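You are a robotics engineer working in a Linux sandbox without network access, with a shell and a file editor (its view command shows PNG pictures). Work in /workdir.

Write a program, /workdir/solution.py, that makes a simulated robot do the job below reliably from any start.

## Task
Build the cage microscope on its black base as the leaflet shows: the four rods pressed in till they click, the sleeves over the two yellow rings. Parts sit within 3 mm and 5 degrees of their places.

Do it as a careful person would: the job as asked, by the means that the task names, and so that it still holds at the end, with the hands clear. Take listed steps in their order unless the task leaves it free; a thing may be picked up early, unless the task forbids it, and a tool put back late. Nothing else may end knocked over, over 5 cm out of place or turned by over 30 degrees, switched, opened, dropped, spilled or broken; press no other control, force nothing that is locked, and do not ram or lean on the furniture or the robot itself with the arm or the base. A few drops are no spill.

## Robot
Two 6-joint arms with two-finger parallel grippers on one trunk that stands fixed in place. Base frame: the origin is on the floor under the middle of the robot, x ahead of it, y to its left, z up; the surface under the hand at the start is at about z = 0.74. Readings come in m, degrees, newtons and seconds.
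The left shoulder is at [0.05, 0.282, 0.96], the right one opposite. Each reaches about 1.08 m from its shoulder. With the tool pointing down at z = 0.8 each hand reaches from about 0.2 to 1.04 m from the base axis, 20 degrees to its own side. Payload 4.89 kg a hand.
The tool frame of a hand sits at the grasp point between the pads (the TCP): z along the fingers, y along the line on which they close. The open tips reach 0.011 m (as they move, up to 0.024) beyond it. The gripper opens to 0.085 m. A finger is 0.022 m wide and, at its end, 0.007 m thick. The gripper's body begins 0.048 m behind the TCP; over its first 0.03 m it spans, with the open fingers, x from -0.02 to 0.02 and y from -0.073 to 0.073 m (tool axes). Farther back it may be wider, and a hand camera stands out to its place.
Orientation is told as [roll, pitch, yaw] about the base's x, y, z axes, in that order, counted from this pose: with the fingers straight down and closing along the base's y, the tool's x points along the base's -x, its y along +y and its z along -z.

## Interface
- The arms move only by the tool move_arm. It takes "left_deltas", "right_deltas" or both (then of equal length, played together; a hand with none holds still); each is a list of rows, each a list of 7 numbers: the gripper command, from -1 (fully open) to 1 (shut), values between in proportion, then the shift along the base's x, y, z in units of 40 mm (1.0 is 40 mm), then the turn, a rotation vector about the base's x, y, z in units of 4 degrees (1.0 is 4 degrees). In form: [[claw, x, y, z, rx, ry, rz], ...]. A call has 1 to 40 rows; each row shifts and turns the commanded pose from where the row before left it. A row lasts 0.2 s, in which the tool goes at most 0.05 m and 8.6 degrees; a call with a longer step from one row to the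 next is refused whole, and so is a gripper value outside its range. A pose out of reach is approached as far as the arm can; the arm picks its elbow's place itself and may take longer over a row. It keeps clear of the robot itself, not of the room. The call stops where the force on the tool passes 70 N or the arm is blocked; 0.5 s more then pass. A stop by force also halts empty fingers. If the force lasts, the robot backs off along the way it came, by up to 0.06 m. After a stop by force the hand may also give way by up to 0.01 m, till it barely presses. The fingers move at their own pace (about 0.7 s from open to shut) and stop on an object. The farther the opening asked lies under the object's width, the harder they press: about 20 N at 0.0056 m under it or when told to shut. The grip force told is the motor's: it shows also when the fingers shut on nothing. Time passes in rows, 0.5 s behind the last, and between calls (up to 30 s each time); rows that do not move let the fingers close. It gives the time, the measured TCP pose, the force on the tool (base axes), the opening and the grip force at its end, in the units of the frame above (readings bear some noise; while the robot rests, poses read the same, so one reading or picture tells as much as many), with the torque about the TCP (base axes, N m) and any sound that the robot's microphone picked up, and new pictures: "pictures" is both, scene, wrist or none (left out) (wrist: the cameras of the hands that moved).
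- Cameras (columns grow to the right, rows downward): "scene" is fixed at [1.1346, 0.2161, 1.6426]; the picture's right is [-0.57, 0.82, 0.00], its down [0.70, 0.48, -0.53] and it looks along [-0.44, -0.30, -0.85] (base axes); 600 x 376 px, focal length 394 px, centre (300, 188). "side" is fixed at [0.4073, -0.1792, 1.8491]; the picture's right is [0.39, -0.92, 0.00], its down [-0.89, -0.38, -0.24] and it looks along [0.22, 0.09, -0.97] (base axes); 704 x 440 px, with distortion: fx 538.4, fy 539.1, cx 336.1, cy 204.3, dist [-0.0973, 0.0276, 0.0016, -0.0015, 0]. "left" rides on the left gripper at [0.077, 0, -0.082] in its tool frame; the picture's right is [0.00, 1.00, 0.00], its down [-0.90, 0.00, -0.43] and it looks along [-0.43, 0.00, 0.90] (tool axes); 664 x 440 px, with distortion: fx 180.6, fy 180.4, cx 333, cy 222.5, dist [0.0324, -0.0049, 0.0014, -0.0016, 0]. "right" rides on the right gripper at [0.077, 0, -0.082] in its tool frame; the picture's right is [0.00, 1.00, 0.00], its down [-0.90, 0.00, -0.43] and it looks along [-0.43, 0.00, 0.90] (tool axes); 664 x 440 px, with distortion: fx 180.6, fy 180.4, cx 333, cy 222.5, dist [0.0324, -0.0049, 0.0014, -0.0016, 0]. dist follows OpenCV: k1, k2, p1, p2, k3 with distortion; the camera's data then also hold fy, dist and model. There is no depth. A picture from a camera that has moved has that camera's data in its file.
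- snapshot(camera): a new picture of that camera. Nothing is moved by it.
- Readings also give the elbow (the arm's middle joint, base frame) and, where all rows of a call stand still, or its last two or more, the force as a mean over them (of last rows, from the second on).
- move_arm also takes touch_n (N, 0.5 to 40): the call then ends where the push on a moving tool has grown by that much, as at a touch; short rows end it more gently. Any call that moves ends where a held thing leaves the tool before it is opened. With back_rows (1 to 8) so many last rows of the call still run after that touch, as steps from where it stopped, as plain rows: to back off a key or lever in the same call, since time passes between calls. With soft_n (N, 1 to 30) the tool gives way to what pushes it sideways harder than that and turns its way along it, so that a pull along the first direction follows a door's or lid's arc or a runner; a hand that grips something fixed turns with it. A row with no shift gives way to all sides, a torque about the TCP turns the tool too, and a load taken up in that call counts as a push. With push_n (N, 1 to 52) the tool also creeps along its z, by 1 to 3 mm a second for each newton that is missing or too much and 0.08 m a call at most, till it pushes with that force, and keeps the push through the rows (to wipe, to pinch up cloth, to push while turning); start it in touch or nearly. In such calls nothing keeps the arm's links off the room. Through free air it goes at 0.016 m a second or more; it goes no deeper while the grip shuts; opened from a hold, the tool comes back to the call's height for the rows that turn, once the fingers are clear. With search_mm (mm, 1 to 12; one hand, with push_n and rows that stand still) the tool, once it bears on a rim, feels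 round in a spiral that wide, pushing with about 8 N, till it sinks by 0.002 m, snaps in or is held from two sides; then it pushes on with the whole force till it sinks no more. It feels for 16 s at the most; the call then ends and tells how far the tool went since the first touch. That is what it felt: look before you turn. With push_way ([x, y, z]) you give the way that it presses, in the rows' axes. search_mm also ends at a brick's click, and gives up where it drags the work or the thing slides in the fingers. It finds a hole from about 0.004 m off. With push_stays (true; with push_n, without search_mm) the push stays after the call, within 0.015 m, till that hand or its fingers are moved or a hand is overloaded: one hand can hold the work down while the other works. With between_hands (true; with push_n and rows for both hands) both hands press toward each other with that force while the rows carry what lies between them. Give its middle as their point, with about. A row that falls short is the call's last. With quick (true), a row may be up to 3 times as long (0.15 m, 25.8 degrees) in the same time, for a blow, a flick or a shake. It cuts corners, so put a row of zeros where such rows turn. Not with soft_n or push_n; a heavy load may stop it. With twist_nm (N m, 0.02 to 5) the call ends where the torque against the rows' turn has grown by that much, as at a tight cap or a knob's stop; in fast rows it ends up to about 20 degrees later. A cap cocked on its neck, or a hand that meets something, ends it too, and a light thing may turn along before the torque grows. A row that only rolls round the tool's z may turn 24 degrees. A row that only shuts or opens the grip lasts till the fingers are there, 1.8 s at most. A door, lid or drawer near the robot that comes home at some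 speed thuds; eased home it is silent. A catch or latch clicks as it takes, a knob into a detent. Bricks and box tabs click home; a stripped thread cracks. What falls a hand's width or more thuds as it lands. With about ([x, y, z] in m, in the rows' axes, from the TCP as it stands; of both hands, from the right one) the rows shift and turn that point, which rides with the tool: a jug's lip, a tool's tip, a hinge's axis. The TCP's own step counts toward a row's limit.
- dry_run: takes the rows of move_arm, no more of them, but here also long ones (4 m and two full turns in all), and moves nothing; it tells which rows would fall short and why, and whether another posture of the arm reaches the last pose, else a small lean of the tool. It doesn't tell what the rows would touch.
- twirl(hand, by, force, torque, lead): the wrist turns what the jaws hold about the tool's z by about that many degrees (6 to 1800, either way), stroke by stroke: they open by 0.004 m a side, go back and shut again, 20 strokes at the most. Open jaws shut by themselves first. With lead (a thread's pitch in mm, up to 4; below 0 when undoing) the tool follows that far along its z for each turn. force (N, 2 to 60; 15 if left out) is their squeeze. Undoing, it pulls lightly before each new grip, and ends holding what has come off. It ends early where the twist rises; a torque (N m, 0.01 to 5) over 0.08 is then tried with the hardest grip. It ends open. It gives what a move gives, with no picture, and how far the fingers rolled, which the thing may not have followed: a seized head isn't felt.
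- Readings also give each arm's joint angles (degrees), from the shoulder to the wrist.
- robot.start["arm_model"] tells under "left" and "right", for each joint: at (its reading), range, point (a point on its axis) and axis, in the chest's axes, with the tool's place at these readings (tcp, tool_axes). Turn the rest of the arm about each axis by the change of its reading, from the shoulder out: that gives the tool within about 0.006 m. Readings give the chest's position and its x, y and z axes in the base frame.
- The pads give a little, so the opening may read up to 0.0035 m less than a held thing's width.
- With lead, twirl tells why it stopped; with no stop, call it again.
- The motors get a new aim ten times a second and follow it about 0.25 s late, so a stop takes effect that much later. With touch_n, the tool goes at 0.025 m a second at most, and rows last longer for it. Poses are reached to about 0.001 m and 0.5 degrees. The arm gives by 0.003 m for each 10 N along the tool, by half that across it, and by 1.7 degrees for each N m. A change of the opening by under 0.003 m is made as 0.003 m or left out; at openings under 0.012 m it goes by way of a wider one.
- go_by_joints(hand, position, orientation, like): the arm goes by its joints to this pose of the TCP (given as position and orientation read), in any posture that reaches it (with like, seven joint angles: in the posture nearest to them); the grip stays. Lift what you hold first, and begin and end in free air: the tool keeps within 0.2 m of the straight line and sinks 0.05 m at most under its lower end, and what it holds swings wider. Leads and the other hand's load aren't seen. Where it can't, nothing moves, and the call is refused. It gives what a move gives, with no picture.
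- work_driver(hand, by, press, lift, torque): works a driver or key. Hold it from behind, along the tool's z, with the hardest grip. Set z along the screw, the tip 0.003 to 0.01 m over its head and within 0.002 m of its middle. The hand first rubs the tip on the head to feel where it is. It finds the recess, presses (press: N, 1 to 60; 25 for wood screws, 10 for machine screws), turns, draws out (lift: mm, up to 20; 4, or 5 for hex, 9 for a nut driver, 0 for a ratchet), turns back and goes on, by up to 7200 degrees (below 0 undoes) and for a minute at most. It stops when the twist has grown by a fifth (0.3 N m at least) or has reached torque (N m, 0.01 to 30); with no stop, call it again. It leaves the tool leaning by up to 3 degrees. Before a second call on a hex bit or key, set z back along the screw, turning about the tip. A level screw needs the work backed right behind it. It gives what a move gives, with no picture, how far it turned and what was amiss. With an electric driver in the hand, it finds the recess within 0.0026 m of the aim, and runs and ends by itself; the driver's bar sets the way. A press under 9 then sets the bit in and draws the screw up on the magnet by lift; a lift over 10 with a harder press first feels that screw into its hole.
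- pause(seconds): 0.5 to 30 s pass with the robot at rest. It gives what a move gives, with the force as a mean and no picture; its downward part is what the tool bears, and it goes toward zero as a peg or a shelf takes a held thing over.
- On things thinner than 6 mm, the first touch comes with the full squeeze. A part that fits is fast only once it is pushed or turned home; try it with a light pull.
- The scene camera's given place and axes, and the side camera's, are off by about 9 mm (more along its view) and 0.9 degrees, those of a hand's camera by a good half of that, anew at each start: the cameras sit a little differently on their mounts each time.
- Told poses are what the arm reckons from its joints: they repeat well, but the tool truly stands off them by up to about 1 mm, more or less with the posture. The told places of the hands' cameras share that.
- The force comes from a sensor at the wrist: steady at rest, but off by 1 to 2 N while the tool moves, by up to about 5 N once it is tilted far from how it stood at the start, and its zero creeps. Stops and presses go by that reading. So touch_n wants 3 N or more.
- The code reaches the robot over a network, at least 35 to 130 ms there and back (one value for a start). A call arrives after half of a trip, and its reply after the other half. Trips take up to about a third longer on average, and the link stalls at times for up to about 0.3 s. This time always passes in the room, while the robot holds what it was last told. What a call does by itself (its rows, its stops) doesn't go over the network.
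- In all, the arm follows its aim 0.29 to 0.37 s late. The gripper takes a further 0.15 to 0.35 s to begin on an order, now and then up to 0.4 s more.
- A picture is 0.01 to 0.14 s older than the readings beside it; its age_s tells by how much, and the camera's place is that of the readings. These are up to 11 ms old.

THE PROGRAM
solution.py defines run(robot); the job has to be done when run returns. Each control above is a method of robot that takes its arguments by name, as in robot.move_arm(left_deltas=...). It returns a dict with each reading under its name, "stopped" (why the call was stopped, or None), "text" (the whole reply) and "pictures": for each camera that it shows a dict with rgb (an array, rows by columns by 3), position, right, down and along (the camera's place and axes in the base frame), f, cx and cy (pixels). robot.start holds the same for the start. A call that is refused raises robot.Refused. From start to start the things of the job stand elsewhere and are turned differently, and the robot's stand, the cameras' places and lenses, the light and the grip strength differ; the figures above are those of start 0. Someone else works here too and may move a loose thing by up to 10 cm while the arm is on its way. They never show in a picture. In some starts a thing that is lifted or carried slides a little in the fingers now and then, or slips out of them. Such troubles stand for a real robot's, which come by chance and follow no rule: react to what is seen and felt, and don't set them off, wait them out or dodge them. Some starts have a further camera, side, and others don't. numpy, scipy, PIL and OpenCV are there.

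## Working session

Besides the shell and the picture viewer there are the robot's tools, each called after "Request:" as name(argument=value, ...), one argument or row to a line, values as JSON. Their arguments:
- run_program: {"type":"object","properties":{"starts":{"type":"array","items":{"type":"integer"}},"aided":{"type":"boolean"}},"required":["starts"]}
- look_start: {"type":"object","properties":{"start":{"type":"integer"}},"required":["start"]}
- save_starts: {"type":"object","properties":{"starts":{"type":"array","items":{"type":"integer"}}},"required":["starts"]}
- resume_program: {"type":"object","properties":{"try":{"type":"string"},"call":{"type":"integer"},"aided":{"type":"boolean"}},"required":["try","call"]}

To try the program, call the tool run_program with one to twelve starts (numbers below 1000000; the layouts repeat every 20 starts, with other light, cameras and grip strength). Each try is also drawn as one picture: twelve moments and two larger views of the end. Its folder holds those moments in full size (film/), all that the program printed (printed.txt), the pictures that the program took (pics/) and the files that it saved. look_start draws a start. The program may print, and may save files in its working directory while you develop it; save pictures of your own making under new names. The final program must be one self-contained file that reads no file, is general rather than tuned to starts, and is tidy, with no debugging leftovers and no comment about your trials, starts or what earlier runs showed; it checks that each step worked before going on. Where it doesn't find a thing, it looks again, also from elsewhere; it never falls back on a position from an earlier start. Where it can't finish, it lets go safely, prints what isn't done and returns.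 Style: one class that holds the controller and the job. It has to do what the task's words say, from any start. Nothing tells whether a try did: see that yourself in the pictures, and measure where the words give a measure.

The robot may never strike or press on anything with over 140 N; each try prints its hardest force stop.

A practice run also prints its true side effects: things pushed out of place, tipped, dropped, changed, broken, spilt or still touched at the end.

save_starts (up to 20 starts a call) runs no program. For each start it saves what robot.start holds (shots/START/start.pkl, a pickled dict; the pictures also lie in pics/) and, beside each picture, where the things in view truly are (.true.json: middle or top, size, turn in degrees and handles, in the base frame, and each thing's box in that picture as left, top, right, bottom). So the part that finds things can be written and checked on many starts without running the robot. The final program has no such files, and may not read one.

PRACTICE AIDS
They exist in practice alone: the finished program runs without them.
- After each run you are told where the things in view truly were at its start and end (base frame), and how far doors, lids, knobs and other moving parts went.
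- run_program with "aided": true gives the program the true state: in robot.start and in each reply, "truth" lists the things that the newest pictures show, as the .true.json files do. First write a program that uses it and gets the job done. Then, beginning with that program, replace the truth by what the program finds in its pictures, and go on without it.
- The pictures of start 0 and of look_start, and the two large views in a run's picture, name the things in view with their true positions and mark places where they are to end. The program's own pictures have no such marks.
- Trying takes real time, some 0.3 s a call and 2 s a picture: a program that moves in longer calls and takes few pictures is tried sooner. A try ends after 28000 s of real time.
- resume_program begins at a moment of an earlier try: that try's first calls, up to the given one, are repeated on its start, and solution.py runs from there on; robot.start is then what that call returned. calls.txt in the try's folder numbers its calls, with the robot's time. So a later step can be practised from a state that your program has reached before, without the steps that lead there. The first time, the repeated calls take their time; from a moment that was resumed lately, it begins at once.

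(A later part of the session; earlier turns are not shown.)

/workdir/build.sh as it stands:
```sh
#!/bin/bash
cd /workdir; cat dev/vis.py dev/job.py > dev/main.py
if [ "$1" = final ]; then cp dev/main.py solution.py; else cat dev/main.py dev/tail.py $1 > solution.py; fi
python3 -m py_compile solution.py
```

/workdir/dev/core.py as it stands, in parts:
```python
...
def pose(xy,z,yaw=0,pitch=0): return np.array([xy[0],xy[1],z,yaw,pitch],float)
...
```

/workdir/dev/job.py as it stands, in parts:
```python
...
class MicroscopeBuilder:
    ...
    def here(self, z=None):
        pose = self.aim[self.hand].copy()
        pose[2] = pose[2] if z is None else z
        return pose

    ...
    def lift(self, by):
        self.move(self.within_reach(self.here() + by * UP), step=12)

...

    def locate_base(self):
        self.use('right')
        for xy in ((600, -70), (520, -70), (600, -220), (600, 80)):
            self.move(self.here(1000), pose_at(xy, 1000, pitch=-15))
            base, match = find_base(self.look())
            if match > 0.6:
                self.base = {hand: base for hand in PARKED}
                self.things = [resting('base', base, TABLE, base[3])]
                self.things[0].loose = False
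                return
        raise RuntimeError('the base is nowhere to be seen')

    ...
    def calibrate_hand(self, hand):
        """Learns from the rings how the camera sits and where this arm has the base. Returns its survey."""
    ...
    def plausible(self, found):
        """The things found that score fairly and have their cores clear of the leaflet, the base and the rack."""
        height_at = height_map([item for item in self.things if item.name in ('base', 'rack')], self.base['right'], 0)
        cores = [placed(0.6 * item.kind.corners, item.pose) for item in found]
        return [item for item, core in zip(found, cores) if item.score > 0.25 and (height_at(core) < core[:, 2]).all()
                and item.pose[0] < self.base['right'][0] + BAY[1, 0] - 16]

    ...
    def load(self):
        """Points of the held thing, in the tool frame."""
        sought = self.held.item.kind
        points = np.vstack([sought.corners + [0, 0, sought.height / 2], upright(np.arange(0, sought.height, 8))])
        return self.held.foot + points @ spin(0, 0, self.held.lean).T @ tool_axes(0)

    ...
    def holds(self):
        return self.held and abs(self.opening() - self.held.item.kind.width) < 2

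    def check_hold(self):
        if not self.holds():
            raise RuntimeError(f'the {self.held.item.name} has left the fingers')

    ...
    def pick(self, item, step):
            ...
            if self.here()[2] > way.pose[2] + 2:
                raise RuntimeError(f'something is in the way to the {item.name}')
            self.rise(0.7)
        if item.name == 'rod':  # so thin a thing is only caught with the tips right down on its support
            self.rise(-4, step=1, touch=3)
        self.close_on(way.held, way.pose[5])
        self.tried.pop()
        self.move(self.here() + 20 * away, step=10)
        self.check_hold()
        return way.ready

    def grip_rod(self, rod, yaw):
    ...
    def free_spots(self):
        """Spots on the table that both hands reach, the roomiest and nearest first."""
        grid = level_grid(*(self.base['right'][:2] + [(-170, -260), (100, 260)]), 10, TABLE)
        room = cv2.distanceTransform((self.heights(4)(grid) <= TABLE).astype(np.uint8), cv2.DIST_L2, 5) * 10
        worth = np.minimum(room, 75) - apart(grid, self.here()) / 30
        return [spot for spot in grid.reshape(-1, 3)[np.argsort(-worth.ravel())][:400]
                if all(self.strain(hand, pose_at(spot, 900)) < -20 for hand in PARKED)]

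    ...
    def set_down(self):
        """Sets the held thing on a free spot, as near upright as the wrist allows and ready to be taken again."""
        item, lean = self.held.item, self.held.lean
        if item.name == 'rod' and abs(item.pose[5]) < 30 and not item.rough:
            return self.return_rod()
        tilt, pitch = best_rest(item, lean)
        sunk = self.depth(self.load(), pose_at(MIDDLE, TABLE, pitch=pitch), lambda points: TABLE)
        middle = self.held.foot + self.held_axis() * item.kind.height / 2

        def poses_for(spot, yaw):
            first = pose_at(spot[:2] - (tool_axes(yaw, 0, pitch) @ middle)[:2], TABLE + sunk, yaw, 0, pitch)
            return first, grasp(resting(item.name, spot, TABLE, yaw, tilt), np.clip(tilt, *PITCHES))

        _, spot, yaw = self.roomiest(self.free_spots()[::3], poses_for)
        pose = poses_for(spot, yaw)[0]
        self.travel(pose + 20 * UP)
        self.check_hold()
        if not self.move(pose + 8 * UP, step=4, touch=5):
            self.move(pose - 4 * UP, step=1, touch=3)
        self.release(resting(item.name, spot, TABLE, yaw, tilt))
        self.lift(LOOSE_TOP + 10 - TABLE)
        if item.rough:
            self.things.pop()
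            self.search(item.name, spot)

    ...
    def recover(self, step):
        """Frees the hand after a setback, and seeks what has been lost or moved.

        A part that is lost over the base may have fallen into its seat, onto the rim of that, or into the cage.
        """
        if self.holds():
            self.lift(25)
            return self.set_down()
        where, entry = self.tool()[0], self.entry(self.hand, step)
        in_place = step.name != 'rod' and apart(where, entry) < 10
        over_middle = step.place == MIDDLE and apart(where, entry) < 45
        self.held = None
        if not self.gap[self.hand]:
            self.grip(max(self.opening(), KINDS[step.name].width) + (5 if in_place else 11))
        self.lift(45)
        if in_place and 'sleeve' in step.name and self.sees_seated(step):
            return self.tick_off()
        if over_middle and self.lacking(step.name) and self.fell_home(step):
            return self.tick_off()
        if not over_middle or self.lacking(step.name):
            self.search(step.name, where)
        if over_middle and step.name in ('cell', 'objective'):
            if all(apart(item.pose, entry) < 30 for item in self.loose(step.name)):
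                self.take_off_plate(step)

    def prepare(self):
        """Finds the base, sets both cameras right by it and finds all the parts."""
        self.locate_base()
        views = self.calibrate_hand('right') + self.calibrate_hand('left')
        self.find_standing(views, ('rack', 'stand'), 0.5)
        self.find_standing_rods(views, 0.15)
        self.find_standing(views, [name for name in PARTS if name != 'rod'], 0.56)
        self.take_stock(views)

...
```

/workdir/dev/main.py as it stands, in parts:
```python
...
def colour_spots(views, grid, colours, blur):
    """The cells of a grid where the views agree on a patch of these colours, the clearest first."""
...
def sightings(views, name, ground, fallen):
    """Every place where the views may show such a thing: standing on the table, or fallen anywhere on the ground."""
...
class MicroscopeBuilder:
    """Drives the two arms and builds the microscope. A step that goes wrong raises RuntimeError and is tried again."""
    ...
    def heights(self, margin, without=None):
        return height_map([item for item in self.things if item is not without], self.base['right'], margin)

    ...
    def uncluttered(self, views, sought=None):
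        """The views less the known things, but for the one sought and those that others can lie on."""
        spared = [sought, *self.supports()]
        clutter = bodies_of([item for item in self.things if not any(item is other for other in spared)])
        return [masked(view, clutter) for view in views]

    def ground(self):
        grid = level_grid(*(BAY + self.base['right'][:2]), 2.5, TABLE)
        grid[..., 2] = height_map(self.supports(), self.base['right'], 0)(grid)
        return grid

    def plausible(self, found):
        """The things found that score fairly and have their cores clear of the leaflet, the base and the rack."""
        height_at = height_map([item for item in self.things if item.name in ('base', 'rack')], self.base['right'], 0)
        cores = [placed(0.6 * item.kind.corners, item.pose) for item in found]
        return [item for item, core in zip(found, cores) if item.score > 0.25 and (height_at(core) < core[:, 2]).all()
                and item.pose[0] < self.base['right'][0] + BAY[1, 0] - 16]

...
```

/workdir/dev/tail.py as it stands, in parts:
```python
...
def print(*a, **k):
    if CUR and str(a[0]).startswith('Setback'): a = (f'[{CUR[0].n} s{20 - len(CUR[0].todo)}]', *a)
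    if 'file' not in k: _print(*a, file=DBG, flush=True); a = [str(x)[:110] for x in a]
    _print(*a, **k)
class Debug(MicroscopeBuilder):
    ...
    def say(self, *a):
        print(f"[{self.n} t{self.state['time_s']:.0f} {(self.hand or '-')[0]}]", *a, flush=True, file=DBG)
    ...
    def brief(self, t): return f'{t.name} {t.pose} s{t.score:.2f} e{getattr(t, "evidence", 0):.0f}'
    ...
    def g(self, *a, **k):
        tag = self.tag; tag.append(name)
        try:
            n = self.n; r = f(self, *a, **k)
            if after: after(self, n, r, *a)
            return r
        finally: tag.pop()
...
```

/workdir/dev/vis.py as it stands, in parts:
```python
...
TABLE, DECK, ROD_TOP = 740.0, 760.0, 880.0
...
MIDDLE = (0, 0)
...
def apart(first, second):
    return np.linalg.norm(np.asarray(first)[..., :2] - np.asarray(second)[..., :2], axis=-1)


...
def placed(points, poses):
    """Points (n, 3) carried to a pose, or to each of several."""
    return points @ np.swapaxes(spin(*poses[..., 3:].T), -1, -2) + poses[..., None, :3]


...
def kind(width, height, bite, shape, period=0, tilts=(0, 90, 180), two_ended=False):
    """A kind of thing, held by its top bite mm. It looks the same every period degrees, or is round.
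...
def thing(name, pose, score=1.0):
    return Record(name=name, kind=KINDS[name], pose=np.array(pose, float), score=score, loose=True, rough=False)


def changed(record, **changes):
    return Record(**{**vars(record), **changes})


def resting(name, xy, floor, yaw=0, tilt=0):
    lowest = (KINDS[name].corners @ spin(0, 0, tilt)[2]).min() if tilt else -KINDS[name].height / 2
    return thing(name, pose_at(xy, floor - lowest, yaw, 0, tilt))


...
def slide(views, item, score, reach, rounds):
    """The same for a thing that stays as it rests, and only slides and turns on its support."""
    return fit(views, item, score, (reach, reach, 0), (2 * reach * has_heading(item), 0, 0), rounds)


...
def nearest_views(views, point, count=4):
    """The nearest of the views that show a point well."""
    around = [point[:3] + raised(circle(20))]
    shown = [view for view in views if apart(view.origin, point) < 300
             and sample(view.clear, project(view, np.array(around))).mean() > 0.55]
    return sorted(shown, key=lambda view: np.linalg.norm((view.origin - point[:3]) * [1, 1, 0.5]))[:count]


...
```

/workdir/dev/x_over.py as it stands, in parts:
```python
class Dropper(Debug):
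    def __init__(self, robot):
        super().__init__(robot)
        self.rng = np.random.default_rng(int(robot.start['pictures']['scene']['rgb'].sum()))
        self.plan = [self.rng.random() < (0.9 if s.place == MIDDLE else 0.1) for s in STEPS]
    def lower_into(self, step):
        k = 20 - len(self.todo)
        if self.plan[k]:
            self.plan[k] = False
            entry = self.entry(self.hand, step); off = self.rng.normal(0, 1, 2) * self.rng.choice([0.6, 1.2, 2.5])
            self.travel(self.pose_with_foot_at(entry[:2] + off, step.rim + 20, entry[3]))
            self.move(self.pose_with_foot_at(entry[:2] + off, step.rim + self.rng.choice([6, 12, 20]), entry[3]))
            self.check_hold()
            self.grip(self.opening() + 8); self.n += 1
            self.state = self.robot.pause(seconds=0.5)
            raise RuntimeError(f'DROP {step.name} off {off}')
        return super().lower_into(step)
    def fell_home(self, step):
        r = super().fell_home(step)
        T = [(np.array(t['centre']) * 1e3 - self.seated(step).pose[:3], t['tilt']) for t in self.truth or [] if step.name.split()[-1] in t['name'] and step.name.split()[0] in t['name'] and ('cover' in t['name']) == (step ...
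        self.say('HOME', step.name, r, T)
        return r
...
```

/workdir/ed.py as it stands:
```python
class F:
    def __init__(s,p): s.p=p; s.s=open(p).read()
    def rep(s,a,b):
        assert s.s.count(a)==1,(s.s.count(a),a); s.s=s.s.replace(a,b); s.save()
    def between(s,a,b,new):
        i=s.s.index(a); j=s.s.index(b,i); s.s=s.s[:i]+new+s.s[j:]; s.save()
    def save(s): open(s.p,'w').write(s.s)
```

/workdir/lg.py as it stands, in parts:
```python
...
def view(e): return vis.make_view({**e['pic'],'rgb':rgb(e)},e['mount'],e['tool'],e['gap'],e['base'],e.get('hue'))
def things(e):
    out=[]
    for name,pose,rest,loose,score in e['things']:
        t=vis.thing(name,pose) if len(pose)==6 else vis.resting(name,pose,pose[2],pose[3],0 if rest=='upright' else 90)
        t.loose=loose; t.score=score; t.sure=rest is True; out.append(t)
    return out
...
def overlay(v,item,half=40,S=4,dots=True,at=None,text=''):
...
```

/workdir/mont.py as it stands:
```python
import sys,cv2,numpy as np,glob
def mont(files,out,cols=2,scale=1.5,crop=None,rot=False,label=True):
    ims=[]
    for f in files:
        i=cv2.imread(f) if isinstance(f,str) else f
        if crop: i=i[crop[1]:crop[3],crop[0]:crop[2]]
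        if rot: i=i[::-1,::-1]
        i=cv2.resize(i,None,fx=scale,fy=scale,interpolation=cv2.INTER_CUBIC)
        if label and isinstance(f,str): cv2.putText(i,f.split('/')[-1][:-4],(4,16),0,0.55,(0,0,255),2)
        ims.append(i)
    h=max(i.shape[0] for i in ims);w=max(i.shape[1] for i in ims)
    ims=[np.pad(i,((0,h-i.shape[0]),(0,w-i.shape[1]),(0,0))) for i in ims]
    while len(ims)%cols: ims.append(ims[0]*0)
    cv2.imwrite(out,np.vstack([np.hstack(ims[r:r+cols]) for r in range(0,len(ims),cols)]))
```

```bash
cd /workdir && export OMP_NUM_THREADS=1 OPENBLAS_NUM_THREADS=1; python3 - <<'E'
from ed import F
j=F('dev/job.py')
j.rep('''        item, lean = self.held.item, self.held.lean
        if item.name == 'rod' and abs''','''        item, lean, unsure = self.held.item, self.held.lean, self.held.unsure
        if item.name == 'rod' and abs''')
j.rep('''        if item.rough:
            self.things.pop()''','''        if item.rough or unsure:
            self.things.pop()''')
j.rep('''        if self.holds():
            self.lift(25)
            return self.set_down()
        where''','''        if self.holds():
            self.held.unsure = True
            self.lift(25)
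            return self.set_down()
        where''')
E
grep -E "^\[(4[4-9][0-9]|5[0-6][0-9]) " runs/036_start125/dbg.txt | grep -v -E "stock|in after|down " | cut -c1-220 | head -30; cat > q28.py <<'E'
from lg import *
for run,key in (('036_start125','objective'),):
    L=load(run); last=None
    for e in L:
        T=[(t['centre'],t['tilt']) for t in e['truth'] or [] if key in t['name']]
        if T and T!=last: print(run,e['n'],e['step'],e['tag'][-1:],T); last=T
E
python3 q28.py
```

```text
[458 t988 l] picked  short sleeve [733.7 161.8 752.5   0.    0.    0. ] [0. 0. 0.] [-0.1  0.  34.2] 14.0
[477 t1031 l] picked  red plate [606.9  62.6 745.  -18.2   0.    0. ] [-18.2   0.    0. ] [ 0.1  0.  22.2] 54.0
[480 s12] Setback: DROP red plate off [ 6.2 -4.7].
[482 t1039 l] NOT seated red plate
[484 t1041 l] NOT seated red plate
[486 t1044 l] NOT seated red plate
[493 t1057 l] inspect red plate [ 614.9 -120.7  885.    -0.     0.     0. ] s1.00 e0 -> red plate [ 621.4 -125.2  885.     0.8    0.     0. ] s0.94 e119
[493 t1057 l] did recover [ 614.9 -120.7  945.    80.     0.     0. ] red plate [ 621.4 -125.2  885.     0.8    0.     0. ] s0.94 e119
[500 t1073 l] picked  red plate [ 621.4 -125.1  885.     0.7    0.     0. ] [0.7 0.  0. ] [ 0.1  0.  22. ] 54.0
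[518 s13] Setback: the objective is not where it was.
[532 t1138 r] inspect objective [ 445.5 -332.8  752.8  270.1    0.    79. ] s0.67 e0 -> objective [ 447.1 -333.   752.8  274.2    0.    79. ] s0.80 e34
[532 t1138 r] did recover [ 445.5 -332.8  817.    80.     0.     0. ] objective [ 447.1 -333.   752.8  274.2    0.    79. ] s0.80 e34
[539 t1158 r] picked  objective [ 448.9 -331.7  752.8   87.4    0.   -79. ] [ 87.4   0.  -35. ] [-18.   -0.   34.6] 27.2
[540 t1164 r] at [456.8 -28.7 796.3   0.3  -0.1  43.9] ['fit_part', 'set_down', 'travel'] [ 1.  -0.3 -1.7] 0.0 []
[540 s13] Setback: stopped in row 32 (right hand): the held thing left the tool; the commanded pose is now the measured one.
[541 t1166 r] heard: thud, thud
[555 t1192 r] inspect objective [601.6 -73.3 772.8 103.2   0.   79. ] s0.29 e0 -> decoy
036_start125 3 0 [] [([0.443, -0.235, 0.756], 0)]
036_start125 516 13 ['pick'] [([0.447, -0.333, 0.752], 79)]
036_start125 545 13 ['search'] [([0.57, -0.052, 0.012], 79)]
```

```bash
cd /workdir && export OMP_NUM_THREADS=1 OPENBLAS_NUM_THREADS=1; python3 - <<'E'
from ed import F
j=F('dev/job.py')
j.rep("[(-170, -260), (100, 260)]","[(-150, -260), (100, 260)]")
j.rep("apart(grid, self.here()) / 30","apart(grid, self.here()) / 20")
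t=F('dev/x_over.py')
t.rep("(0.9 if s.place == MIDDLE else 0.1)","(0.15 if 'plate' in s.name else 0.9 if s.place == MIDDLE else 0)")
t.rep("self.rng.choice([0.6, 1.2, 2.5])","self.rng.choice([0.6, 1.2, 2.5] if k < 16 else [0.7, 1.2])")
t.rep("self.say('HOME', step.name, r, T)","self.say('HOME', step.name, r, T, self.brief(self.things[-1]))")
E
./build.sh dev/x_over.py
```

```text
(no output)
```

Request:
run_program(
  starts=[127,128,129,130],
  aided=true,
)

```text
start 127: the program ran to its end; ended at 1346 s after 574 calls; force stops 0; side effects: none; picture: runs/038_start127/film.png
truly, at the start (base frame, m): lamp puck middle [0.648, -0.325, 0.753], turned -141.0 degrees; opal diffuser middle [0.856, -0.379, 0.745], turned 139.0 degrees; short cage sleeve middle [0.597, 0.071, 0.752], turned 152.0 degrees; short cage sleeve middle [0.728, -0.05, 0.752], turned -97.0 degrees; green cage plate middle [0.668, -0.003, 0.745], turned 100.0 degrees; short cage sleeve middle [0.771, 0.23, 0.752], turned 72.0 degrees; short cage sleeve middle [0.831, 0.171, 0.752], turned -119.0 degrees; red cage plate middle [0.854, 0.238, 0.745], turned -72.0 degrees; long cage sleeve middle [0.582, -0.028, 0.757], turned 123.0 degrees; long cage sleeve middle [0.708, 0.177, 0.757], turned -43.0 degrees; blue cage plate middle [0.845, 0.044, 0.745], turned -14.0 degrees; specimen cell middle [0.676, -0.232, 0.747], turned 41.0 degrees; cage objective middle [0.589, -0.287, 0.756], turned -171.0 degrees; draw tube middle [0.859, -0.268, 0.767], turned -46.0 degrees; cage eyepiece middle [0.822, -0.479, 0.76], turned 86.0 degrees; eyepiece cover middle [0.784, -0.38, 0.746], turned -111.0 degrees
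truly, at the end (base frame, m): lamp puck middle [0.764, -0.17, 0.758], turned -32.0 degrees; opal diffuser middle [0.764, -0.17, 0.768], turned 139.0 degrees; short cage sleeve middle [0.745, -0.15, 0.772], turned 97.0 degrees; short cage sleeve middle [0.785, -0.191, 0.773], turned -144.0 degrees; green cage plate middle [0.765, -0.17, 0.79], turned 90.0 degrees; short cage sleeve middle [0.745, -0.15, 0.807], turned -34.0 degrees; short cage sleeve middle [0.785, -0.19, 0.807], turned 56.0 degrees; red cage plate middle [0.765, -0.171, 0.825], turned -90.0 degrees; long cage sleeve middle [0.785, -0.19, 0.847], turned 79.0 degrees; long cage sleeve middle [0.745, -0.15, 0.847], turned -148.0 degrees; blue cage plate middle [0.765, -0.17, 0.87], turned 0.0 degrees; specimen cell middle [0.764, -0.17, 0.796], turned 35.0 degrees; cage objective middle [0.765, -0.171, 0.825], turned -169.0 degrees; draw tube middle [0.765, -0.17, 0.888], turned 169.0 degrees; cage eyepiece middle [0.764, -0.17, 0.917], turned 87.0 degrees; eyepiece cover middle [0.764, -0.17, 0.934], turned -110.0 degrees
[60 s0] Setback: DROP lamp off [ 1.1 -1.7].
[106 s1] Setback: DROP diffuser off [ 0.4 -0.1].
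[276 s8] Setback: DROP green plate off [ 2.4 -1.1].
[311 s9] Setback: DROP cell off [1.9 0.3].
[423 s13] Setback: DROP objective off [-1.7  1. ].
[489 s17] Setback: DROP draw tube off [-1.6  1.3].
[565 s19] Setback: DROP cover off [-1.3  0.6].
The microscope is built.
cpu 129

start 128: the program ran to its end; ended at 1292 s after 552 calls; force stops 0; side effects: none; picture: runs/038_start128/film.png
truly, at the start (base frame, m): lamp puck middle [0.752, -0.258, 0.753], turned 56.0 degrees; opal diffuser middle [0.644, -0.369, 0.745], turned -128.0 degrees; short cage sleeve middle [0.547, 0.047, 0.752], turned 152.0 degrees; short cage sleeve middle [0.616, -0.016, 0.752], turned -175.0 degrees; green cage plate middle [0.802, 0.099, 0.745], turned -14.0 degrees; short cage sleeve middle [0.615, -0.085, 0.752], turned 154.0 degrees; short cage sleeve middle [0.824, 0.248, 0.752], turned 29.0 degrees; red cage plate middle [0.603, 0.169, 0.745], turned 112.0 degrees; long cage sleeve middle [0.813, 0.325, 0.757], turned -175.0 degrees; long cage sleeve middle [0.652, -0.062, 0.757], turned 177.0 degrees; blue cage plate middle [0.744, 0.418, 0.745], turned -5.0 degrees; specimen cell middle [0.566, -0.089, 0.747], turned 54.0 degrees; cage objective middle [0.601, -0.157, 0.756], turned -86.0 degrees; draw tube middle [0.595, 0.069, 0.767], turned 90.0 degrees; cage eyepiece middle [0.538, -0.162, 0.76], turned -172.0 degrees; eyepiece cover middle [0.674, 0.081, 0.746], turned 107.0 degrees
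truly, at the end (base frame, m): lamp puck middle [0.715, -0.02, 0.758], turned 54.0 degrees; opal diffuser middle [0.715, -0.02, 0.768], turned -176.0 degrees; short cage sleeve middle [0.695, 0.0, 0.772], turned 106.0 degrees; short cage sleeve middle [0.735, -0.04, 0.772], turned 146.0 degrees; green cage plate middle [0.715, -0.02, 0.79], turned 0.0 degrees; short cage sleeve middle [0.735, -0.04, 0.807], turned 104.0 degrees; short cage sleeve middle [0.695, 0.0, 0.807], turned -15.0 degrees; red cage plate middle [0.715, -0.02, 0.825], turned 90.0 degrees; long cage sleeve middle [0.735, -0.04, 0.847], turned 140.0 degrees; long cage sleeve middle [0.652, -0.062, 0.757], turned 177.0 degrees; blue cage plate middle [0.744, 0.418, 0.745], turned -5.0 degrees; specimen cell middle [0.715, -0.02, 0.796], turned 58.0 degrees; cage objective middle [0.715, -0.02, 0.825], turned -78.0 degrees; draw tube middle [0.595, 0.069, 0.767], turned 90.0 degrees; cage eyepiece middle [0.538, -0.162, 0.76], turned -172.0 degrees; eyepiece cover middle [0.674, 0.081, 0.746], turned 107.0 degrees
[60 s0] Setback: DROP lamp off [-0.  -0.4].
[79 s1] Setback: DROP diffuser off [-1.3  0.5].
[245 s7] Setback: the short sleeve does not go in.
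[315 s9] Setback: DROP cell off [-0.7  1.7].
[370 s12] Setback: DROP red plate off [-1.5  2.1].
[406 s13] Setback: DROP objective off [-0.6  0.4].
Stopped: no long sleeve is to be seen. Not done: long sleeve, blue plate, draw tube, eyepiece, cover
cpu 115

start 129: the program ran to its end; ended at 1532 s after 654 calls; force stops 0; side effects: none; picture: runs/038_start129/film.png
truly, at the start (base frame, m): lamp puck middle [0.509, -0.318, 0.753], turned 2.0 degrees; opal diffuser middle [0.481, -0.136, 0.745], turned -133.0 degrees; short cage sleeve middle [0.496, -0.014, 0.752], turned -31.0 degrees; short cage sleeve middle [0.658, -0.122, 0.752], turned 101.0 degrees; green cage plate middle [0.59, 0.139, 0.745], turned 101.0 degrees; short cage sleeve middle [0.449, 0.035, 0.752], turned 123.0 degrees; short cage sleeve middle [0.727, 0.298, 0.752], turned 180.0 degrees; red cage plate middle [0.659, 0.369, 0.745], turned 94.0 degrees; long cage sleeve middle [0.578, 0.203, 0.757], turned 125.0 degrees; long cage sleeve middle [0.721, 0.167, 0.757], turned 96.0 degrees; blue cage plate middle [0.678, 0.08, 0.745], turned 16.0 degrees; specimen cell middle [0.667, -0.392, 0.747], turned 1.0 degrees; cage objective middle [0.634, 0.212, 0.756], turned 117.0 degrees; draw tube middle [0.5, -0.224, 0.767], turned 37.0 degrees; cage eyepiece middle [0.508, 0.045, 0.76], turned -167.0 degrees; eyepiece cover middle [0.696, -0.192, 0.746], turned 3.0 degrees
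truly, at the end (base frame, m): lamp puck middle [0.614, -0.02, 0.758], turned 78.0 degrees; opal diffuser middle [0.615, -0.021, 0.771], turned -119.0 degrees; short cage sleeve middle [0.595, 0.0, 0.772], turned -82.0 degrees; short cage sleeve middle [0.635, -0.04, 0.772], turned 31.0 degrees; green cage plate middle [0.615, -0.02, 0.79], turned -90.0 degrees; short cage sleeve middle [0.635, -0.04, 0.807], turned 80.0 degrees; short cage sleeve middle [0.595, 0.0, 0.807], turned 123.0 degrees; red cage plate middle [0.615, -0.02, 0.825], turned 90.0 degrees; long cage sleeve middle [0.595, 0.0, 0.847], turned 81.0 degrees; long cage sleeve middle [0.635, -0.04, 0.847], turned 52.0 degrees; blue cage plate middle [0.615, -0.02, 0.87], turned 90.0 degrees; specimen cell middle [0.615, -0.021, 0.796], turned 9.0 degrees; cage objective middle [0.616, -0.02, 0.825], turned 123.0 degrees; draw tube middle [0.614, -0.02, 0.888], turned 32.0 degrees; cage eyepiece middle [0.614, -0.02, 0.917], turned -162.0 degrees; eyepiece cover middle [0.614, -0.02, 0.934], turned -60.0 degrees
[60 s0] Setback: DROP lamp off [-0.3 -1.1].
[108 s1] Setback: DROP diffuser off [ 0.8 -1.2].
[281 s8] Setback: stopped in row 8 (left hand): the held thing left the tool; the commanded pose is now the measured on
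[336 s9] Setback: DROP cell off [1.3 1.9].
[377 s10] Setback: the short sleeve does not go in.
[428 s10] Setback: the short sleeve does not go in.
[494 s12] Setback: DROP red plate off [0.2 0.4].
[513 s13] Setback: DROP objective off [-0.6 -0.2].
[590 s17] Setback: DROP draw tube off [0.7 1.3].
[610 s18] Setback: DROP eyepiece off [0.3 0.2].
[630 s19] Setback: DROP cover off [0.7 0.7].
The microscope is built.
cpu 145

start 130: the program ran to its end; ended at 1307 s after 557 calls; force stops 0; side effects: none; picture: runs/038_start130/film.png
truly, at the start (base frame, m): lamp puck middle [0.505, -0.122, 0.753], turned -14.0 degrees; opal diffuser middle [0.76, -0.191, 0.745], turned -83.0 degrees; short cage sleeve middle [0.761, -0.139, 0.752], turned 57.0 degrees; short cage sleeve middle [0.694, -0.045, 0.752], turned -17.0 degrees; green cage plate middle [0.529, -0.039, 0.745], turned 72.0 degrees; short cage sleeve middle [0.588, -0.251, 0.752], turned 174.0 degrees; short cage sleeve middle [0.557, -0.105, 0.752], turned 154.0 degrees; red cage plate middle [0.732, 0.017, 0.745], turned -78.0 degrees; long cage sleeve middle [0.518, 0.125, 0.757], turned -168.0 degrees; long cage sleeve middle [0.705, 0.188, 0.757], turned 132.0 degrees; blue cage plate middle [0.723, -0.31, 0.745], turned -21.0 degrees; specimen cell middle [0.707, -0.507, 0.747], turned 86.0 degrees; cage objective middle [0.736, -0.055, 0.756], turned -130.0 degrees; draw tube middle [0.535, -0.405, 0.767], turned -158.0 degrees; cage eyepiece middle [0.567, -0.35, 0.76], turned 11.0 degrees; eyepiece cover middle [0.752, -0.418, 0.746], turned 171.0 degrees
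truly, at the end (base frame, m): lamp puck middle [0.665, -0.17, 0.758], turned -111.0 degrees; opal diffuser middle [0.665, -0.17, 0.768], turned -77.0 degrees; short cage sleeve middle [0.685, -0.19, 0.772], turned 56.0 degrees; short cage sleeve middle [0.645, -0.15, 0.807], turned -67.0 degrees; green cage plate middle [0.665, -0.17, 0.79], turned -91.0 degrees; short cage sleeve middle [0.645, -0.15, 0.772], turned 116.0 degrees; short cage sleeve middle [0.685, -0.19, 0.807], turned 105.0 degrees; red cage plate middle [0.665, -0.171, 0.825], turned -90.0 degrees; long cage sleeve middle [0.685, -0.19, 0.847], turned 147.0 degrees; long cage sleeve middle [0.645, -0.15, 0.847], turned 86.0 degrees; blue cage plate middle [0.665, -0.171, 0.87], turned 0.0 degrees; specimen cell middle [0.665, -0.17, 0.796], turned -81.0 degrees; cage objective middle [0.666, -0.17, 0.825], turned -126.0 degrees; draw tube middle [0.665, -0.171, 0.888], turned -160.0 degrees; cage eyepiece middle [0.665, -0.171, 0.917], turned 9.0 degrees; eyepiece cover middle [0.665, -0.171, 0.934], turned 171.0 degrees
[71 s0] Setback: DROP lamp off [1.2 3.5].
[98 s0] Setback: the fingers missed the lamp.
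[140 s1] Setback: DROP diffuser off [0.  0.5].
[302 s9] Setback: DROP cell off [ 2.3 -2. ].
[442 s13] Setback: DROP objective off [-0.5  1.5].
[495 s16] Setback: DROP blue plate off [-1.   0.7].
[529 s18] Setback: DROP eyepiece off [-0.1  0.6].
[548 s19] Setback: DROP cover off [-0.7 -0.5].
The microscope is built.
cpu 153
```

```bash
cd /workdir && export OMP_NUM_THREADS=1 OPENBLAS_NUM_THREADS=1; grep -E "stock|inspect|long" runs/038_start128/dbg.txt | cut -c1-170 | head -24; echo; grep -E "^\[(1[0-3][0-9]|2[7-9][0-9]|3[6-9][0-9]|4[0-3][0-9]) " runs/038_start129/dbg.txt | grep -v -E "stock" | cut -c1-200 | head -40; sed -i "s/(('036_start125','objective'),)/(('038_start129','diff'),)/" q28.py; python3 q28.py
```

```text
[48 t93 l] stock {'long sleeve': 1}
[265 t608 l] inspect short sleeve [713.9 169.7 752.5   0.    0.    0. ] s0.89 e0 -> short sleeve [714.7 169.9 752.5   0.    0.    0. ] s0.93 e78
[271 t626 l] inspect long sleeve [701.6  -6.5 767.  122.1   0.   90. ] s0.34 e0 -> decoy
[271 t626 l] stock {'long sleeve': 1}
[422 t984 l] picked  long sleeve [812.6 324.7 757.5   0.    0.    0. ] [0. 0. 0.] [ 0.5  0.  44.6] 14.1
[449 t1038 r] stock {'long sleeve': 1}
[471 t1090 r] stock {'long sleeve': 1}
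[489 t1134 r] stock {'long sleeve': 1}
[511 t1186 r] stock {'long sleeve': 1}
[529 t1230 r] stock {'long sleeve': 1}
[551 t1282 r] stock {'long sleeve': 1}
Stopped: no long sleeve is to be seen. Not done: long sleeve, blue plate, draw tube, eyepiece, cover

[104 t246 r] picked  diffuser [ 480.5 -136.5  745.5    0.     0.     0. ] [0. 0. 0.] [-0.2  0.  25.5] 30.4
[108 s1] Setback: DROP diffuser off [ 0.8 -1.2].
[116 t268 r] HOME diffuser False [(array([ 4. , -1.3,  4. ]), 28)] diffuser [618.9 -21.9 768.    0.    0.    0. ] s0.82 e56
[116 t268 r] did recover [615.  -20.7 836.5  80.    0.    0. ] diffuser [618.9 -21.9 768.    0.    0.    0. ] s0.82 e56
[123 t289 r] picked  diffuser [619.3 -21.8 768.    0.    0.    0. ] [0. 0. 0.] [ 0.4  0.  25.9] 31.5
[129 t301 r]   in after 2 [-0.1 -0.4] [ 0.4  0.  25.9]
[130 t304 r]   down False -0.2 [-1.2 -1.2  4.7]
[280 t627 l] picked  green plate [590.8 140.2 745.   11.    0.    0. ] [11.  0.  0.] [-0.5 -0.  21.9] 54.0
[281 t629 l] at [602.   71.  897.4   6.3   0.1   0. ] ['fit_part', 'travel'] [-0.8  0.  -0.3] 22.9 []
[281 t629 l] at lower_into stopped in row 8 (left hand): the held thing left the tool; the commanded pose is now the measured one [602.   71.  897.4   6.3   0.1   0. ] False
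[281 s8] Setback: stopped in row 8 (left hand): the held thing left the tool; the commanded pose is now the measured one.
[296 t655 l] inspect green plate [611.7  87.2 767.  300.7   0.   90. ] s0.35 e0 -> green plate [618.8  75.6 749.4  29.3  -9.3   0.3] s0.92 e133
[296 t655 l] did recover [611.7  87.2 827.   80.    0.    0. ] green plate [618.8  75.6 749.4  29.3  -9.3   0.3] s0.92 e133
[377 t865 l] at lower_into the short sleeve does not go in [635.1 -38.9 910.4 -45.    0.    0. ] True
[377 s10] Setback: the short sleeve does not go in.
[396 t904 l] inspect short sleeve [485.3 -50.2 752.5   0.    0.    0. ] s0.85 e0 -> short sleeve [485.6 -50.  752.5   0.    0.    0. ] s0.89 e58
[396 t904 l] did set_down [485.3 -50.2 817.   80.    0.    0. ] short sleeve [485.6 -50.  752.5   0.    0.    0. ] s0.89 e58
[396 t904 l] did recover [485.3 -50.2 817.   80.    0.    0. ] short sleeve [485.6 -50.  752.5   0.    0.    0. ] s0.89 e58
[403 t919 l] picked  short sleeve [485.9 -49.8 752.5   0.    0.    0. ] [0. 0. 0.] [-0.1  0.  34.1] 13.7
[428 t991 l] at lower_into the short sleeve does not go in [634.9 -38.2 910.5 -45.    0.    0. ] True
[428 s10] Setback: the short sleeve does not go in.
038_start129 3 0 [] [([0.481, -0.136, 0.745], 0)]
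038_start129 112 1 ['fell_home'] [([0.619, -0.022, 0.772], 28)]
038_start129 133 1 ['fit_part'] [([0.615, -0.021, 0.771], 9)]
```

```bash
cd /workdir && export OMP_NUM_THREADS=1 OPENBLAS_NUM_THREADS=1; cat > q32.py <<'E'
from lg import *
L=load('038_start128')
p=np.array([652,-62,757.5]); it=vis.thing('long sleeve',[*p,0,0,0]); ims=[]
S=[e for e in L if e['tag'][-1:]==['survey']]
print([e['n'] for e in S])
for grp in ([e for e in S if e['n']<50],[e for e in S if 430<e['n']<450],[e for e in S if 450<e['n']<472]):
    V=[view(e) for e in grp]
    for v,e in zip(V,grp): v.n=e['n']
    near=vis.nearest_views(V,p)
    print([v.n for v in near],[round(vis.slide([v],it,vis.colour_score,3,2).score,2) for v in near],round(vis.slide(near,it,vis.colour_score,3,2).score,2))
    ims+=[overlay(v,it,35,4,text=str(v.n)) for v in near]+[np.zeros((280,280,3),np.uint8)]*(4-len(near))
mont(ims,'/workdir/v/a.png',4,1)
E
python3 q32.py
```

```text
[5, 7, 9, 11, 28, 30, 32, 34, 434, 436, 438, 440, 443, 445, 447, 449, 452, 454, 456, 458, 460, 463, 465, 467, 469, 471, 474, 476, 478, 480, 483, 485, 487, 489, 492, 494, 496, 498, 500, 503, 505, 507, 509, 511, 514, 516, 518, 520, 523, 525, 527, 529, 532, 534, 536, 538, 540, 543, 545, 547, 549, 551]
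[11, 5, 34, 28] [np.float64(0.43), np.float64(0.82), np.float64(0.38), np.float64(0.7)] 0.51
[443, 449, 434, 440] [np.float64(0.73), np.float64(0.61), np.float64(0.7), np.float64(0.6)] 0.62
[463, 452, 465] [np.float64(0.81), np.float64(0.83), np.float64(0.83)] 0.89
```

View /workdir/v/a.png

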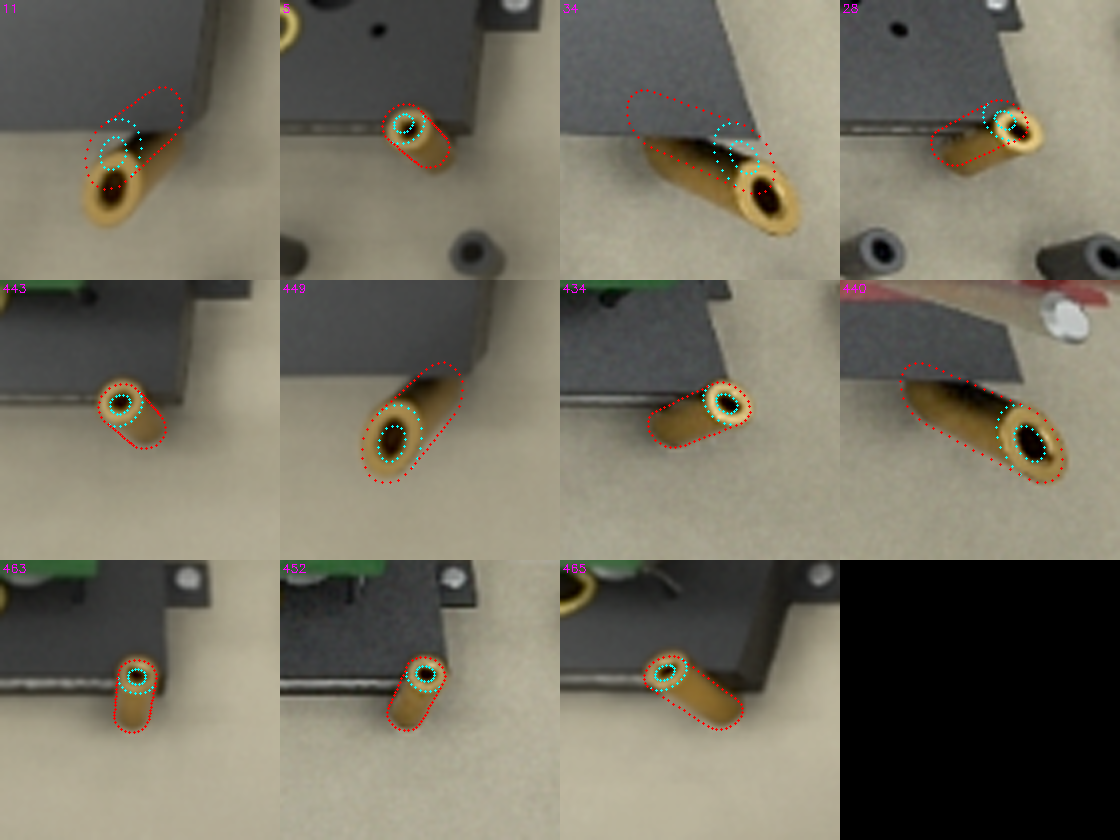

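```bash
cd /workdir && export OMP_NUM_THREADS=1 OPENBLAS_NUM_THREADS=1; ./build.sh dev/x_over.py; cat > q33.py <<'E'
from lg import *
import importlib.util
sp=importlib.util.spec_from_file_location('m','/workdir/dev/main.py'); m=importlib.util.module_from_spec(sp); sp.loader.exec_module(m)
L=load('038_start128')
p=np.array([652,-62,757.5])
S=[e for e in L if e['tag'][-1:]==['survey']]
memo=L[-1]['memo']; print(memo['base'])
for grp in ([e for e in S if e['n']<50],[e for e in S if 430<e['n']<450],[e for e in S if 450<e['n']<472]):
    x=m.MicroscopeBuilder.__new__(m.MicroscopeBuilder); x.things=things(grp[-1]); x.base=memo['base']
    print([(t.name,t.pose[:4]) for t in x.things if vis.apart(t.pose,p)<80 and t.name!='rod'])
    V=x.uncluttered([view({**e,'mount':memo['mount'][e['hand']]}) for e in grp]); g=x.ground()
    for h in (35,7):
        print(h,[g[c] for c in m.colour_spots(V,g+[0,0,h],{'brass'},14/8)][:6])
    F=m.sightings(V,'long sleeve',g,True)
    for t in F:
        if vis.apart(t.pose,p)<30: print('  ',t.pose,round(t.score,2),len(x.plausible([t])),x.heights(2)(t.pose))
E
python3 q33.py
```

```text
{'left': array([714.8, -20.5, 760. ,  -0. ,   0. ,   0. ]), 'right': array([715.7, -20.1, 760. ,  -0.1,   0. ,   0. ])}
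[('base', array([710., -24., 750.,   0.]))]
35 [array([805.2, 324.9, 740. ]), array([650.2, -65.1, 740. ]), array([ 572.7, -490.1,  740. ]), array([ 620.2, -490.1,  740. ]), array([ 700.2, -490.1,  740. ]), array([ 747.7, -275.1,  740. ])]
7 [array([ 747.7, -257.6,  740. ]), array([812.7, 324.9, 740. ]), array([652.7, -62.6, 740. ]), array([740.2, 274.9, 740. ]), array([672.7, 274.9, 740. ]), array([720.2, 274.9, 740. ])]
   [653.2 -61.4 757.5   0.    0.    0. ] 0.67 0 760.0
   [651.3 -68.8 747.  243.2   0.   90. ] 0.33 0 740.0
[('base', array([710., -24., 750.,   0.])), ('lamp', array([715.7, -20.1, 758. ,  -0.1])), ('diffuser', array([715.7, -20.1, 768. ,  -0.1])), ('short sleeve', array([694.8,  -0.5, 772.5,  -0. ])), ('green plate', array([714.8, -20.5, 790. ,  -0. ])), ('cell', array([715.7, -20.1, 796.5,  -0.1])), ('short sleeve', array([694.8,  -0.5, 807.5,  -0. ])), ('red plate', array([714.8, -20.5, 825. ,  -0. ])), ('objective', array([715.7, -20.1, 825.5,  -0.1]))]
35 [array([650.2, -65.1, 740. ]), array([ 572.7, -490.1,  740. ]), array([ 702.7, -490.1,  740. ]), array([ 605.2, -490.1,  740. ]), array([692.7, 254.9, 740. ]), array([707.7, 254.9, 740. ])]
7 [array([650.2, -62.6, 740. ]), array([ 682.7, -192.6,  758. ])]
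   [653.2 -61.6 757.5   0.    0.    0. ] 0.62 0 760.0
   [651.  -69.7 747.  243.5   0.   90. ] 0.33 0 740.0
[('base', array([710., -24., 750.,   0.])), ('lamp', array([715.7, -20.1, 758. ,  -0.1])), ('diffuser', array([715.7, -20.1, 768. ,  -0.1])), ('short sleeve', array([694.8,  -0.5, 772.5,  -0. ])), ('green plate', array([714.8, -20.5, 790. ,  -0. ])), ('cell', array([715.7, -20.1, 796.5,  -0.1])), ('short sleeve', array([694.8,  -0.5, 807.5,  -0. ])), ('red plate', array([714.8, -20.5, 825. ,  -0. ])), ('objective', array([715.7, -20.1, 825.5,  -0.1]))]
35 [array([645.2, -60.1, 740. ]), array([ 657.7, -162.6,  740. ]), array([ 660.2, -202.6,  740. ]), array([652.7, 302.4, 740. ]), array([637.7, 299.9, 740. ]), array([ 657.7, -247.6,  740. ])]
7 [array([650.2, -62.6, 740. ]), array([ 690.2, -242.6,  758. ]), array([ 680.2, -195.1,  758. ]), array([ 697.7, -267.6,  758. ]), array([737.7, 297.4, 740. ]), array([795.2, 282.4, 740. ])]
   [652.1 -62.6 757.5   0.    0.    0. ] 0.89 0 740.0
   [659.5 -52.2 747.  235.    0.   90. ] 0.5 0 760.0
```

```bash
cd /workdir && export OMP_NUM_THREADS=1 OPENBLAS_NUM_THREADS=1; python3 - <<'E'
from ed import F
j=F('dev/job.py')
j.rep('''    def locate_base(self):
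''','''    def take_up_base(self):
        """Begins the list of things with the base, between the places where the two arms have it."""
        base = (self.base['left'] + self.base['right']) / 2
        self.things = [changed(resting('base', base, TABLE, base[3]), loose=False)]

    def locate_base(self):
''')
j.rep('''                self.things = [resting('base', base, TABLE, base[3])]
                self.things[0].loose = False
                return
''','''                return self.take_up_base()
''')
j.rep('''        views = self.calibrate_hand('right') + self.calibrate_hand('left')
''','''        views = self.calibrate_hand('right') + self.calibrate_hand('left')
        self.take_up_base()
''')
j.rep("placed(0.6 * item.kind.corners, item.pose)","placed(0.5 * item.kind.corners, item.pose)")
j.rep('''        self.check_hold()
        return way.ready
''','''        self.check_hold()
        return way.ready and apart(item.pose, self.base[hand]) > 30  # one from a fit may have lain cocked
''')
E
grep -E "cal|^\[(2[0-7][0-9]|3[5-9][0-9]|4[0-9][0-9]) " runs/038_start129/dbg.txt | grep -E "cal|picked|in after|go in \[" | cut -c1-150; echo;  grep -E "cal|^\[(1[89][0-9]|2[0-9][0-9]|3[0-6][0-9]) " runs/038_start128/dbg.txt | grep -E "cal|picked|in after|go in \[" | cut -c1-150; cat hops.py; python3 hops.py 033 2>&1 | tail -30
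```

```text
[25 t46 r] cal [ 0.6 -4.5 -0.8 -0.   0.  -0.4] [615.  -20.7 760.   -0.1]
[48 t94 l] cal [-1.1 -0.8 -4.1 -0.  -0.2 -0.2] [616.2 -19.  760.   -0. ]
[208 t467 l]   in after 0 [-0.8 -0.7] [ 0.5  0.  93.2]
[233 t521 l]   in after 2 [-0.5  0.1] [ 0.2  0.  92.8]
[247 t552 r] picked  short sleeve [ 658.3 -122.8  752.5   15.     0.     0. ] [15.  0.  0.] [-0.2 -0.  34. ] 14.1
[251 t562 r]   in after 0 [ 0.  -0.1] [-0.2 -0.  34. ]
[263 t586 r] picked  short sleeve [496.7 -14.4 752.5   0.    0.    0. ] [0. 0. 0.] [ 0.   0.  34.7] 13.7
[267 t595 r]   in after 0 [-0.3 -0.1] [ 0.   0.  34.7]
[352 t793 l] picked  short sleeve [450.   36.7 752.5   0.    0.    0. ] [0. 0. 0.] [ 0.6 -0.  34.4] 13.7
[377 t865 l] at lower_into the short sleeve does not go in [635.1 -38.9 910.4 -45.    0.    0. ] True
[403 t919 l] picked  short sleeve [485.9 -49.8 752.5   0.    0.    0. ] [0. 0. 0.] [-0.1  0.  34.1] 13.7
[428 t991 l] at lower_into the short sleeve does not go in [634.9 -38.2 910.5 -45.    0.    0. ] True
[454 t1045 l] picked  short sleeve [485.  -50.3 752.5   0.    0.    0. ] [0. 0. 0.] [-0.3 -0.  34.2] 13.7
[460 t1059 l]   in after 2 [-0.3 -0.2] [-0.3 -0.  34.2]
[472 t1085 l] picked  short sleeve [727.6 298.8 752.5   0.    0.    0. ] [0. 0. 0.] [ 0.5 -0.  34.4] 14.1
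[478 t1100 l]   in after 2 [-0.4 -0.1] [ 0.5 -0.  34.4]
[490 t1127 l] picked  red plate [659.3 370.2 745.    3.7   0.    0. ] [3.7 0.  0. ] [ 1.3  0.  22.3] 54.0

[25 t45 r] cal [ 5.3  0.2  8.6 -0.5 -0.1 -0.3] [715.7 -20.1 760.   -0.1]
[48 t93 l] cal [-3.2 -0.1  7.1 -0.4  0.4 -0.4] [714.8 -20.5 760.   -0. ]
[188 t418 l]   in after 0 [ 0.2 -0.1] [-0.   0.  93.3]
[201 t442 l] picked  short sleeve [616.  -16.5 752.5   0.    0.    0. ] [0. 0. 0.] [ 0.1 -0.  34.6] 14.1
[207 t456 l]   in after 2 [-0.5  0.4] [ 0.1 -0.  34.6]
[220 t488 r] picked  short sleeve [615.9 -84.2 752.5   0.    0.    0. ] [0. 0. 0.] [ 0.   0.  34.6] 14.1
[245 t558 r] at lower_into the short sleeve does not go in [694.6   0.8 910.8 -45.1   0.    0. ] True
[278 t641 l] picked  short sleeve [546.3  46.6 752.5   0.    0.    0. ] [0. 0. 0.] [ 0.7  0.  34.4] 14.1
[282 t650 l]   in after 0 [0.  0.6] [ 0.7  0.  34.4]
[294 t675 l] picked  green plate [801.4  99.  745.  -13.9   0.    0. ] [-13.9   0.    0. ] [ 0.1 -0.  22.7] 54.1
[298 t684 l]   in after 0 [ 0.2 -0.4] [ 0.1 -0.  22.7]
[311 t714 r] picked  cell [566.5 -89.1 747.5   0.    0.    0. ] [0. 0. 0.] [-0.2 -0.  34.4] 26.4
[331 t771 l] picked  short sleeve [714.9 169.9 752.5   0.    0.    0. ] [0. 0. 0.] [ 0.3 -0.  33.9] 14.1
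[335 t780 l]   in after 0 [0.4 0.2] [ 0.3 -0.  33.9]
[347 t805 l] picked  short sleeve [823.6 247.4 752.5   0.    0.    0. ] [0. 0. 0.] [-0.2 -0.  34. ] 14.1
[354 t823 l]   in after 3 [-0.5  0.3] [-0.2 -0.  34. ]
[366 t848 l] picked  red plate [602.8 169.1 745.   22.2   0.    0. ] [22.2  0.   0. ] [-0.1  0.  22. ] 54.1
import sys,glob,re
for d in sorted(glob.glob(f'runs/{sys.argv[1]}_*')):
    out=[];name=None
    for l in open(d+'/dbg.txt'):
        m=re.search(r'picked\s+(?:ROUGH )?([a-z ]+?) \[',l)
        if m: name=m[1]
        if 'drew rod' in l: name='rod'
        m=re.search(r' (\w)\]   in after (\d+) \[\s*(\S+)\s+(\S+)\s*\]',l)
        if m: out.append(f"{''.join(w[0] for w in name.split()) if ' ' in name else name[:3]}/{m[1]}{m[2]}"+(f'({m[3]},{m[4]})' if int(m[2])>2 else ''))
        if 'does not go in' in l: out.append('FAIL')
        if 'sticks' in l: out.append('STICKS')
    print(d[-2:],' '.join(out))
63 lam/r0 dif/r0 rod/l0 rod/l0 rod/l0 rod/l0 ss/l0 ss/r0 gp/l0 ss/l6(-0.3,0.6) ss/l0 rp/l0 obj/l0 ls/r0 ls/l2 bp/l2 dt/r0 eye/r0 cov/r0
66 lam/r0 dif/r2 rod/r0 rod/r0 rod/l0 rod/r0 rod/l0 ss/r0 ss/r2 gp/r0 ss/r2 ss/r6(0.4,-0.3) rp/r0 obj/r0 ls/r0 ls/r0 bp/r2 dt/r0 eye/r0 cov/r0
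67 lam/r0 dif/r0 rod/r2 rod/r2 rod/l0 rod/r2 rod/l2 ss/r0 ss/r0 gp/r0 ss/r0 ss/r0 rp/r0 obj/r0 ls/r0 ls/r2 bp/r0 dt/r0 eye/r0 cov/r0
68 lam/r0 dif/r4(-0.6,0.4) rod/l0 rod/l2 rod/l35(4.1,-0.4) rod/r0 rod/l0 ss/l0 ss/r0 gp/l0
69 lam/r0 dif/r0 rod/l0 rod/l0 rod/l0 rod/l0 ss/r0 ss/r0 gp/l0 ss/l2 ss/l0 rp/l0 STICKS STICKS rp/l0 obj/l0 ls/l0 ls/l2 bp/l0 dt/r0 eye/l0 cov/r0
70 lam/r0 dif/r0 rod/l0 rod/l0 rod/l0 rod/l0 ss/l0 ss/r0 gp/l0 ss/l3(-0.7,0.6) ss/l3(-0.7,0.5) rp/l0 obj/l0 ls/l2 ls/l0 bp/r0 dt/r0 eye/r0 cov/r3(-0.,0.7)
71 lam/r0 dif/l3(-0.8,-0.) rod/l0 rod/l2 rod/l2 rod/l2 ss/l0 ss/l3(0.4,0.1) gp/l0 ss/l0 ss/l2 rp/l0 obj/r0 ls/l0 ls/l0 bp/l0 dt/r0 eye/r0 cov/r0
72 lam/r0 dif/r0 rod/l2 rod/l0 rod/l0 rod/l2 ss/l0 ss/l0 gp/l0 ss/l0 ss/l0 rp/l2 obj/r0 ls/r0 ls/l2 bp/l0 dt/l0 eye/r0 cov/r0
73 lam/r0 dif/r0 rod/l0 rod/l0 rod/l0 rod/l0 ss/r7(0.5,-0.9) ss/r0 gp/l0 ss/l0 ss/l4(-0.5,0.9) rp/l0 obj/r0 ls/l0 ls/l2 bp/l0 dt/r0 eye/r0 cov/r0
74 lam/r2 dif/r0 rod/l0 rod/l0 rod/l0 rod/l0 ss/l0 ss/r2 gp/r0 ss/l0 ss/l2 rp/l0 obj/r0 ls/l2 ls/l2 bp/l0 dt/l0 eye/r0 cov/l0
75 lam/l2 dif/l2 rod/l3(0.4,-0.3) rod/l3(-0.2,0.5) rod/l3(-0.,0.3) rod/l0 ss/l2 ss/l0 gp/r0 ss/l0 ss/l4(-0.7,0.5) rp/l7(-1.,0.) obj/r0 ls/r0 ls/l0 bp/l2 STICKS STICKS bp/l0 dt/l0 eye/r0 cov/r2
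76 lam/l0 dif/l2 rod/l0 rod/l0 rod/l0 rod/l3(-0.6,1.) ss/l4(-0.2,0.6) ss/r3(-0.5,0.4) gp/l0 ss/r2 ss/l4(-0.3,0.7) rp/l0 obj/l0 ls/l0 ls/l2 bp/l0 dt/r0 eye/r0 cov/r0
```

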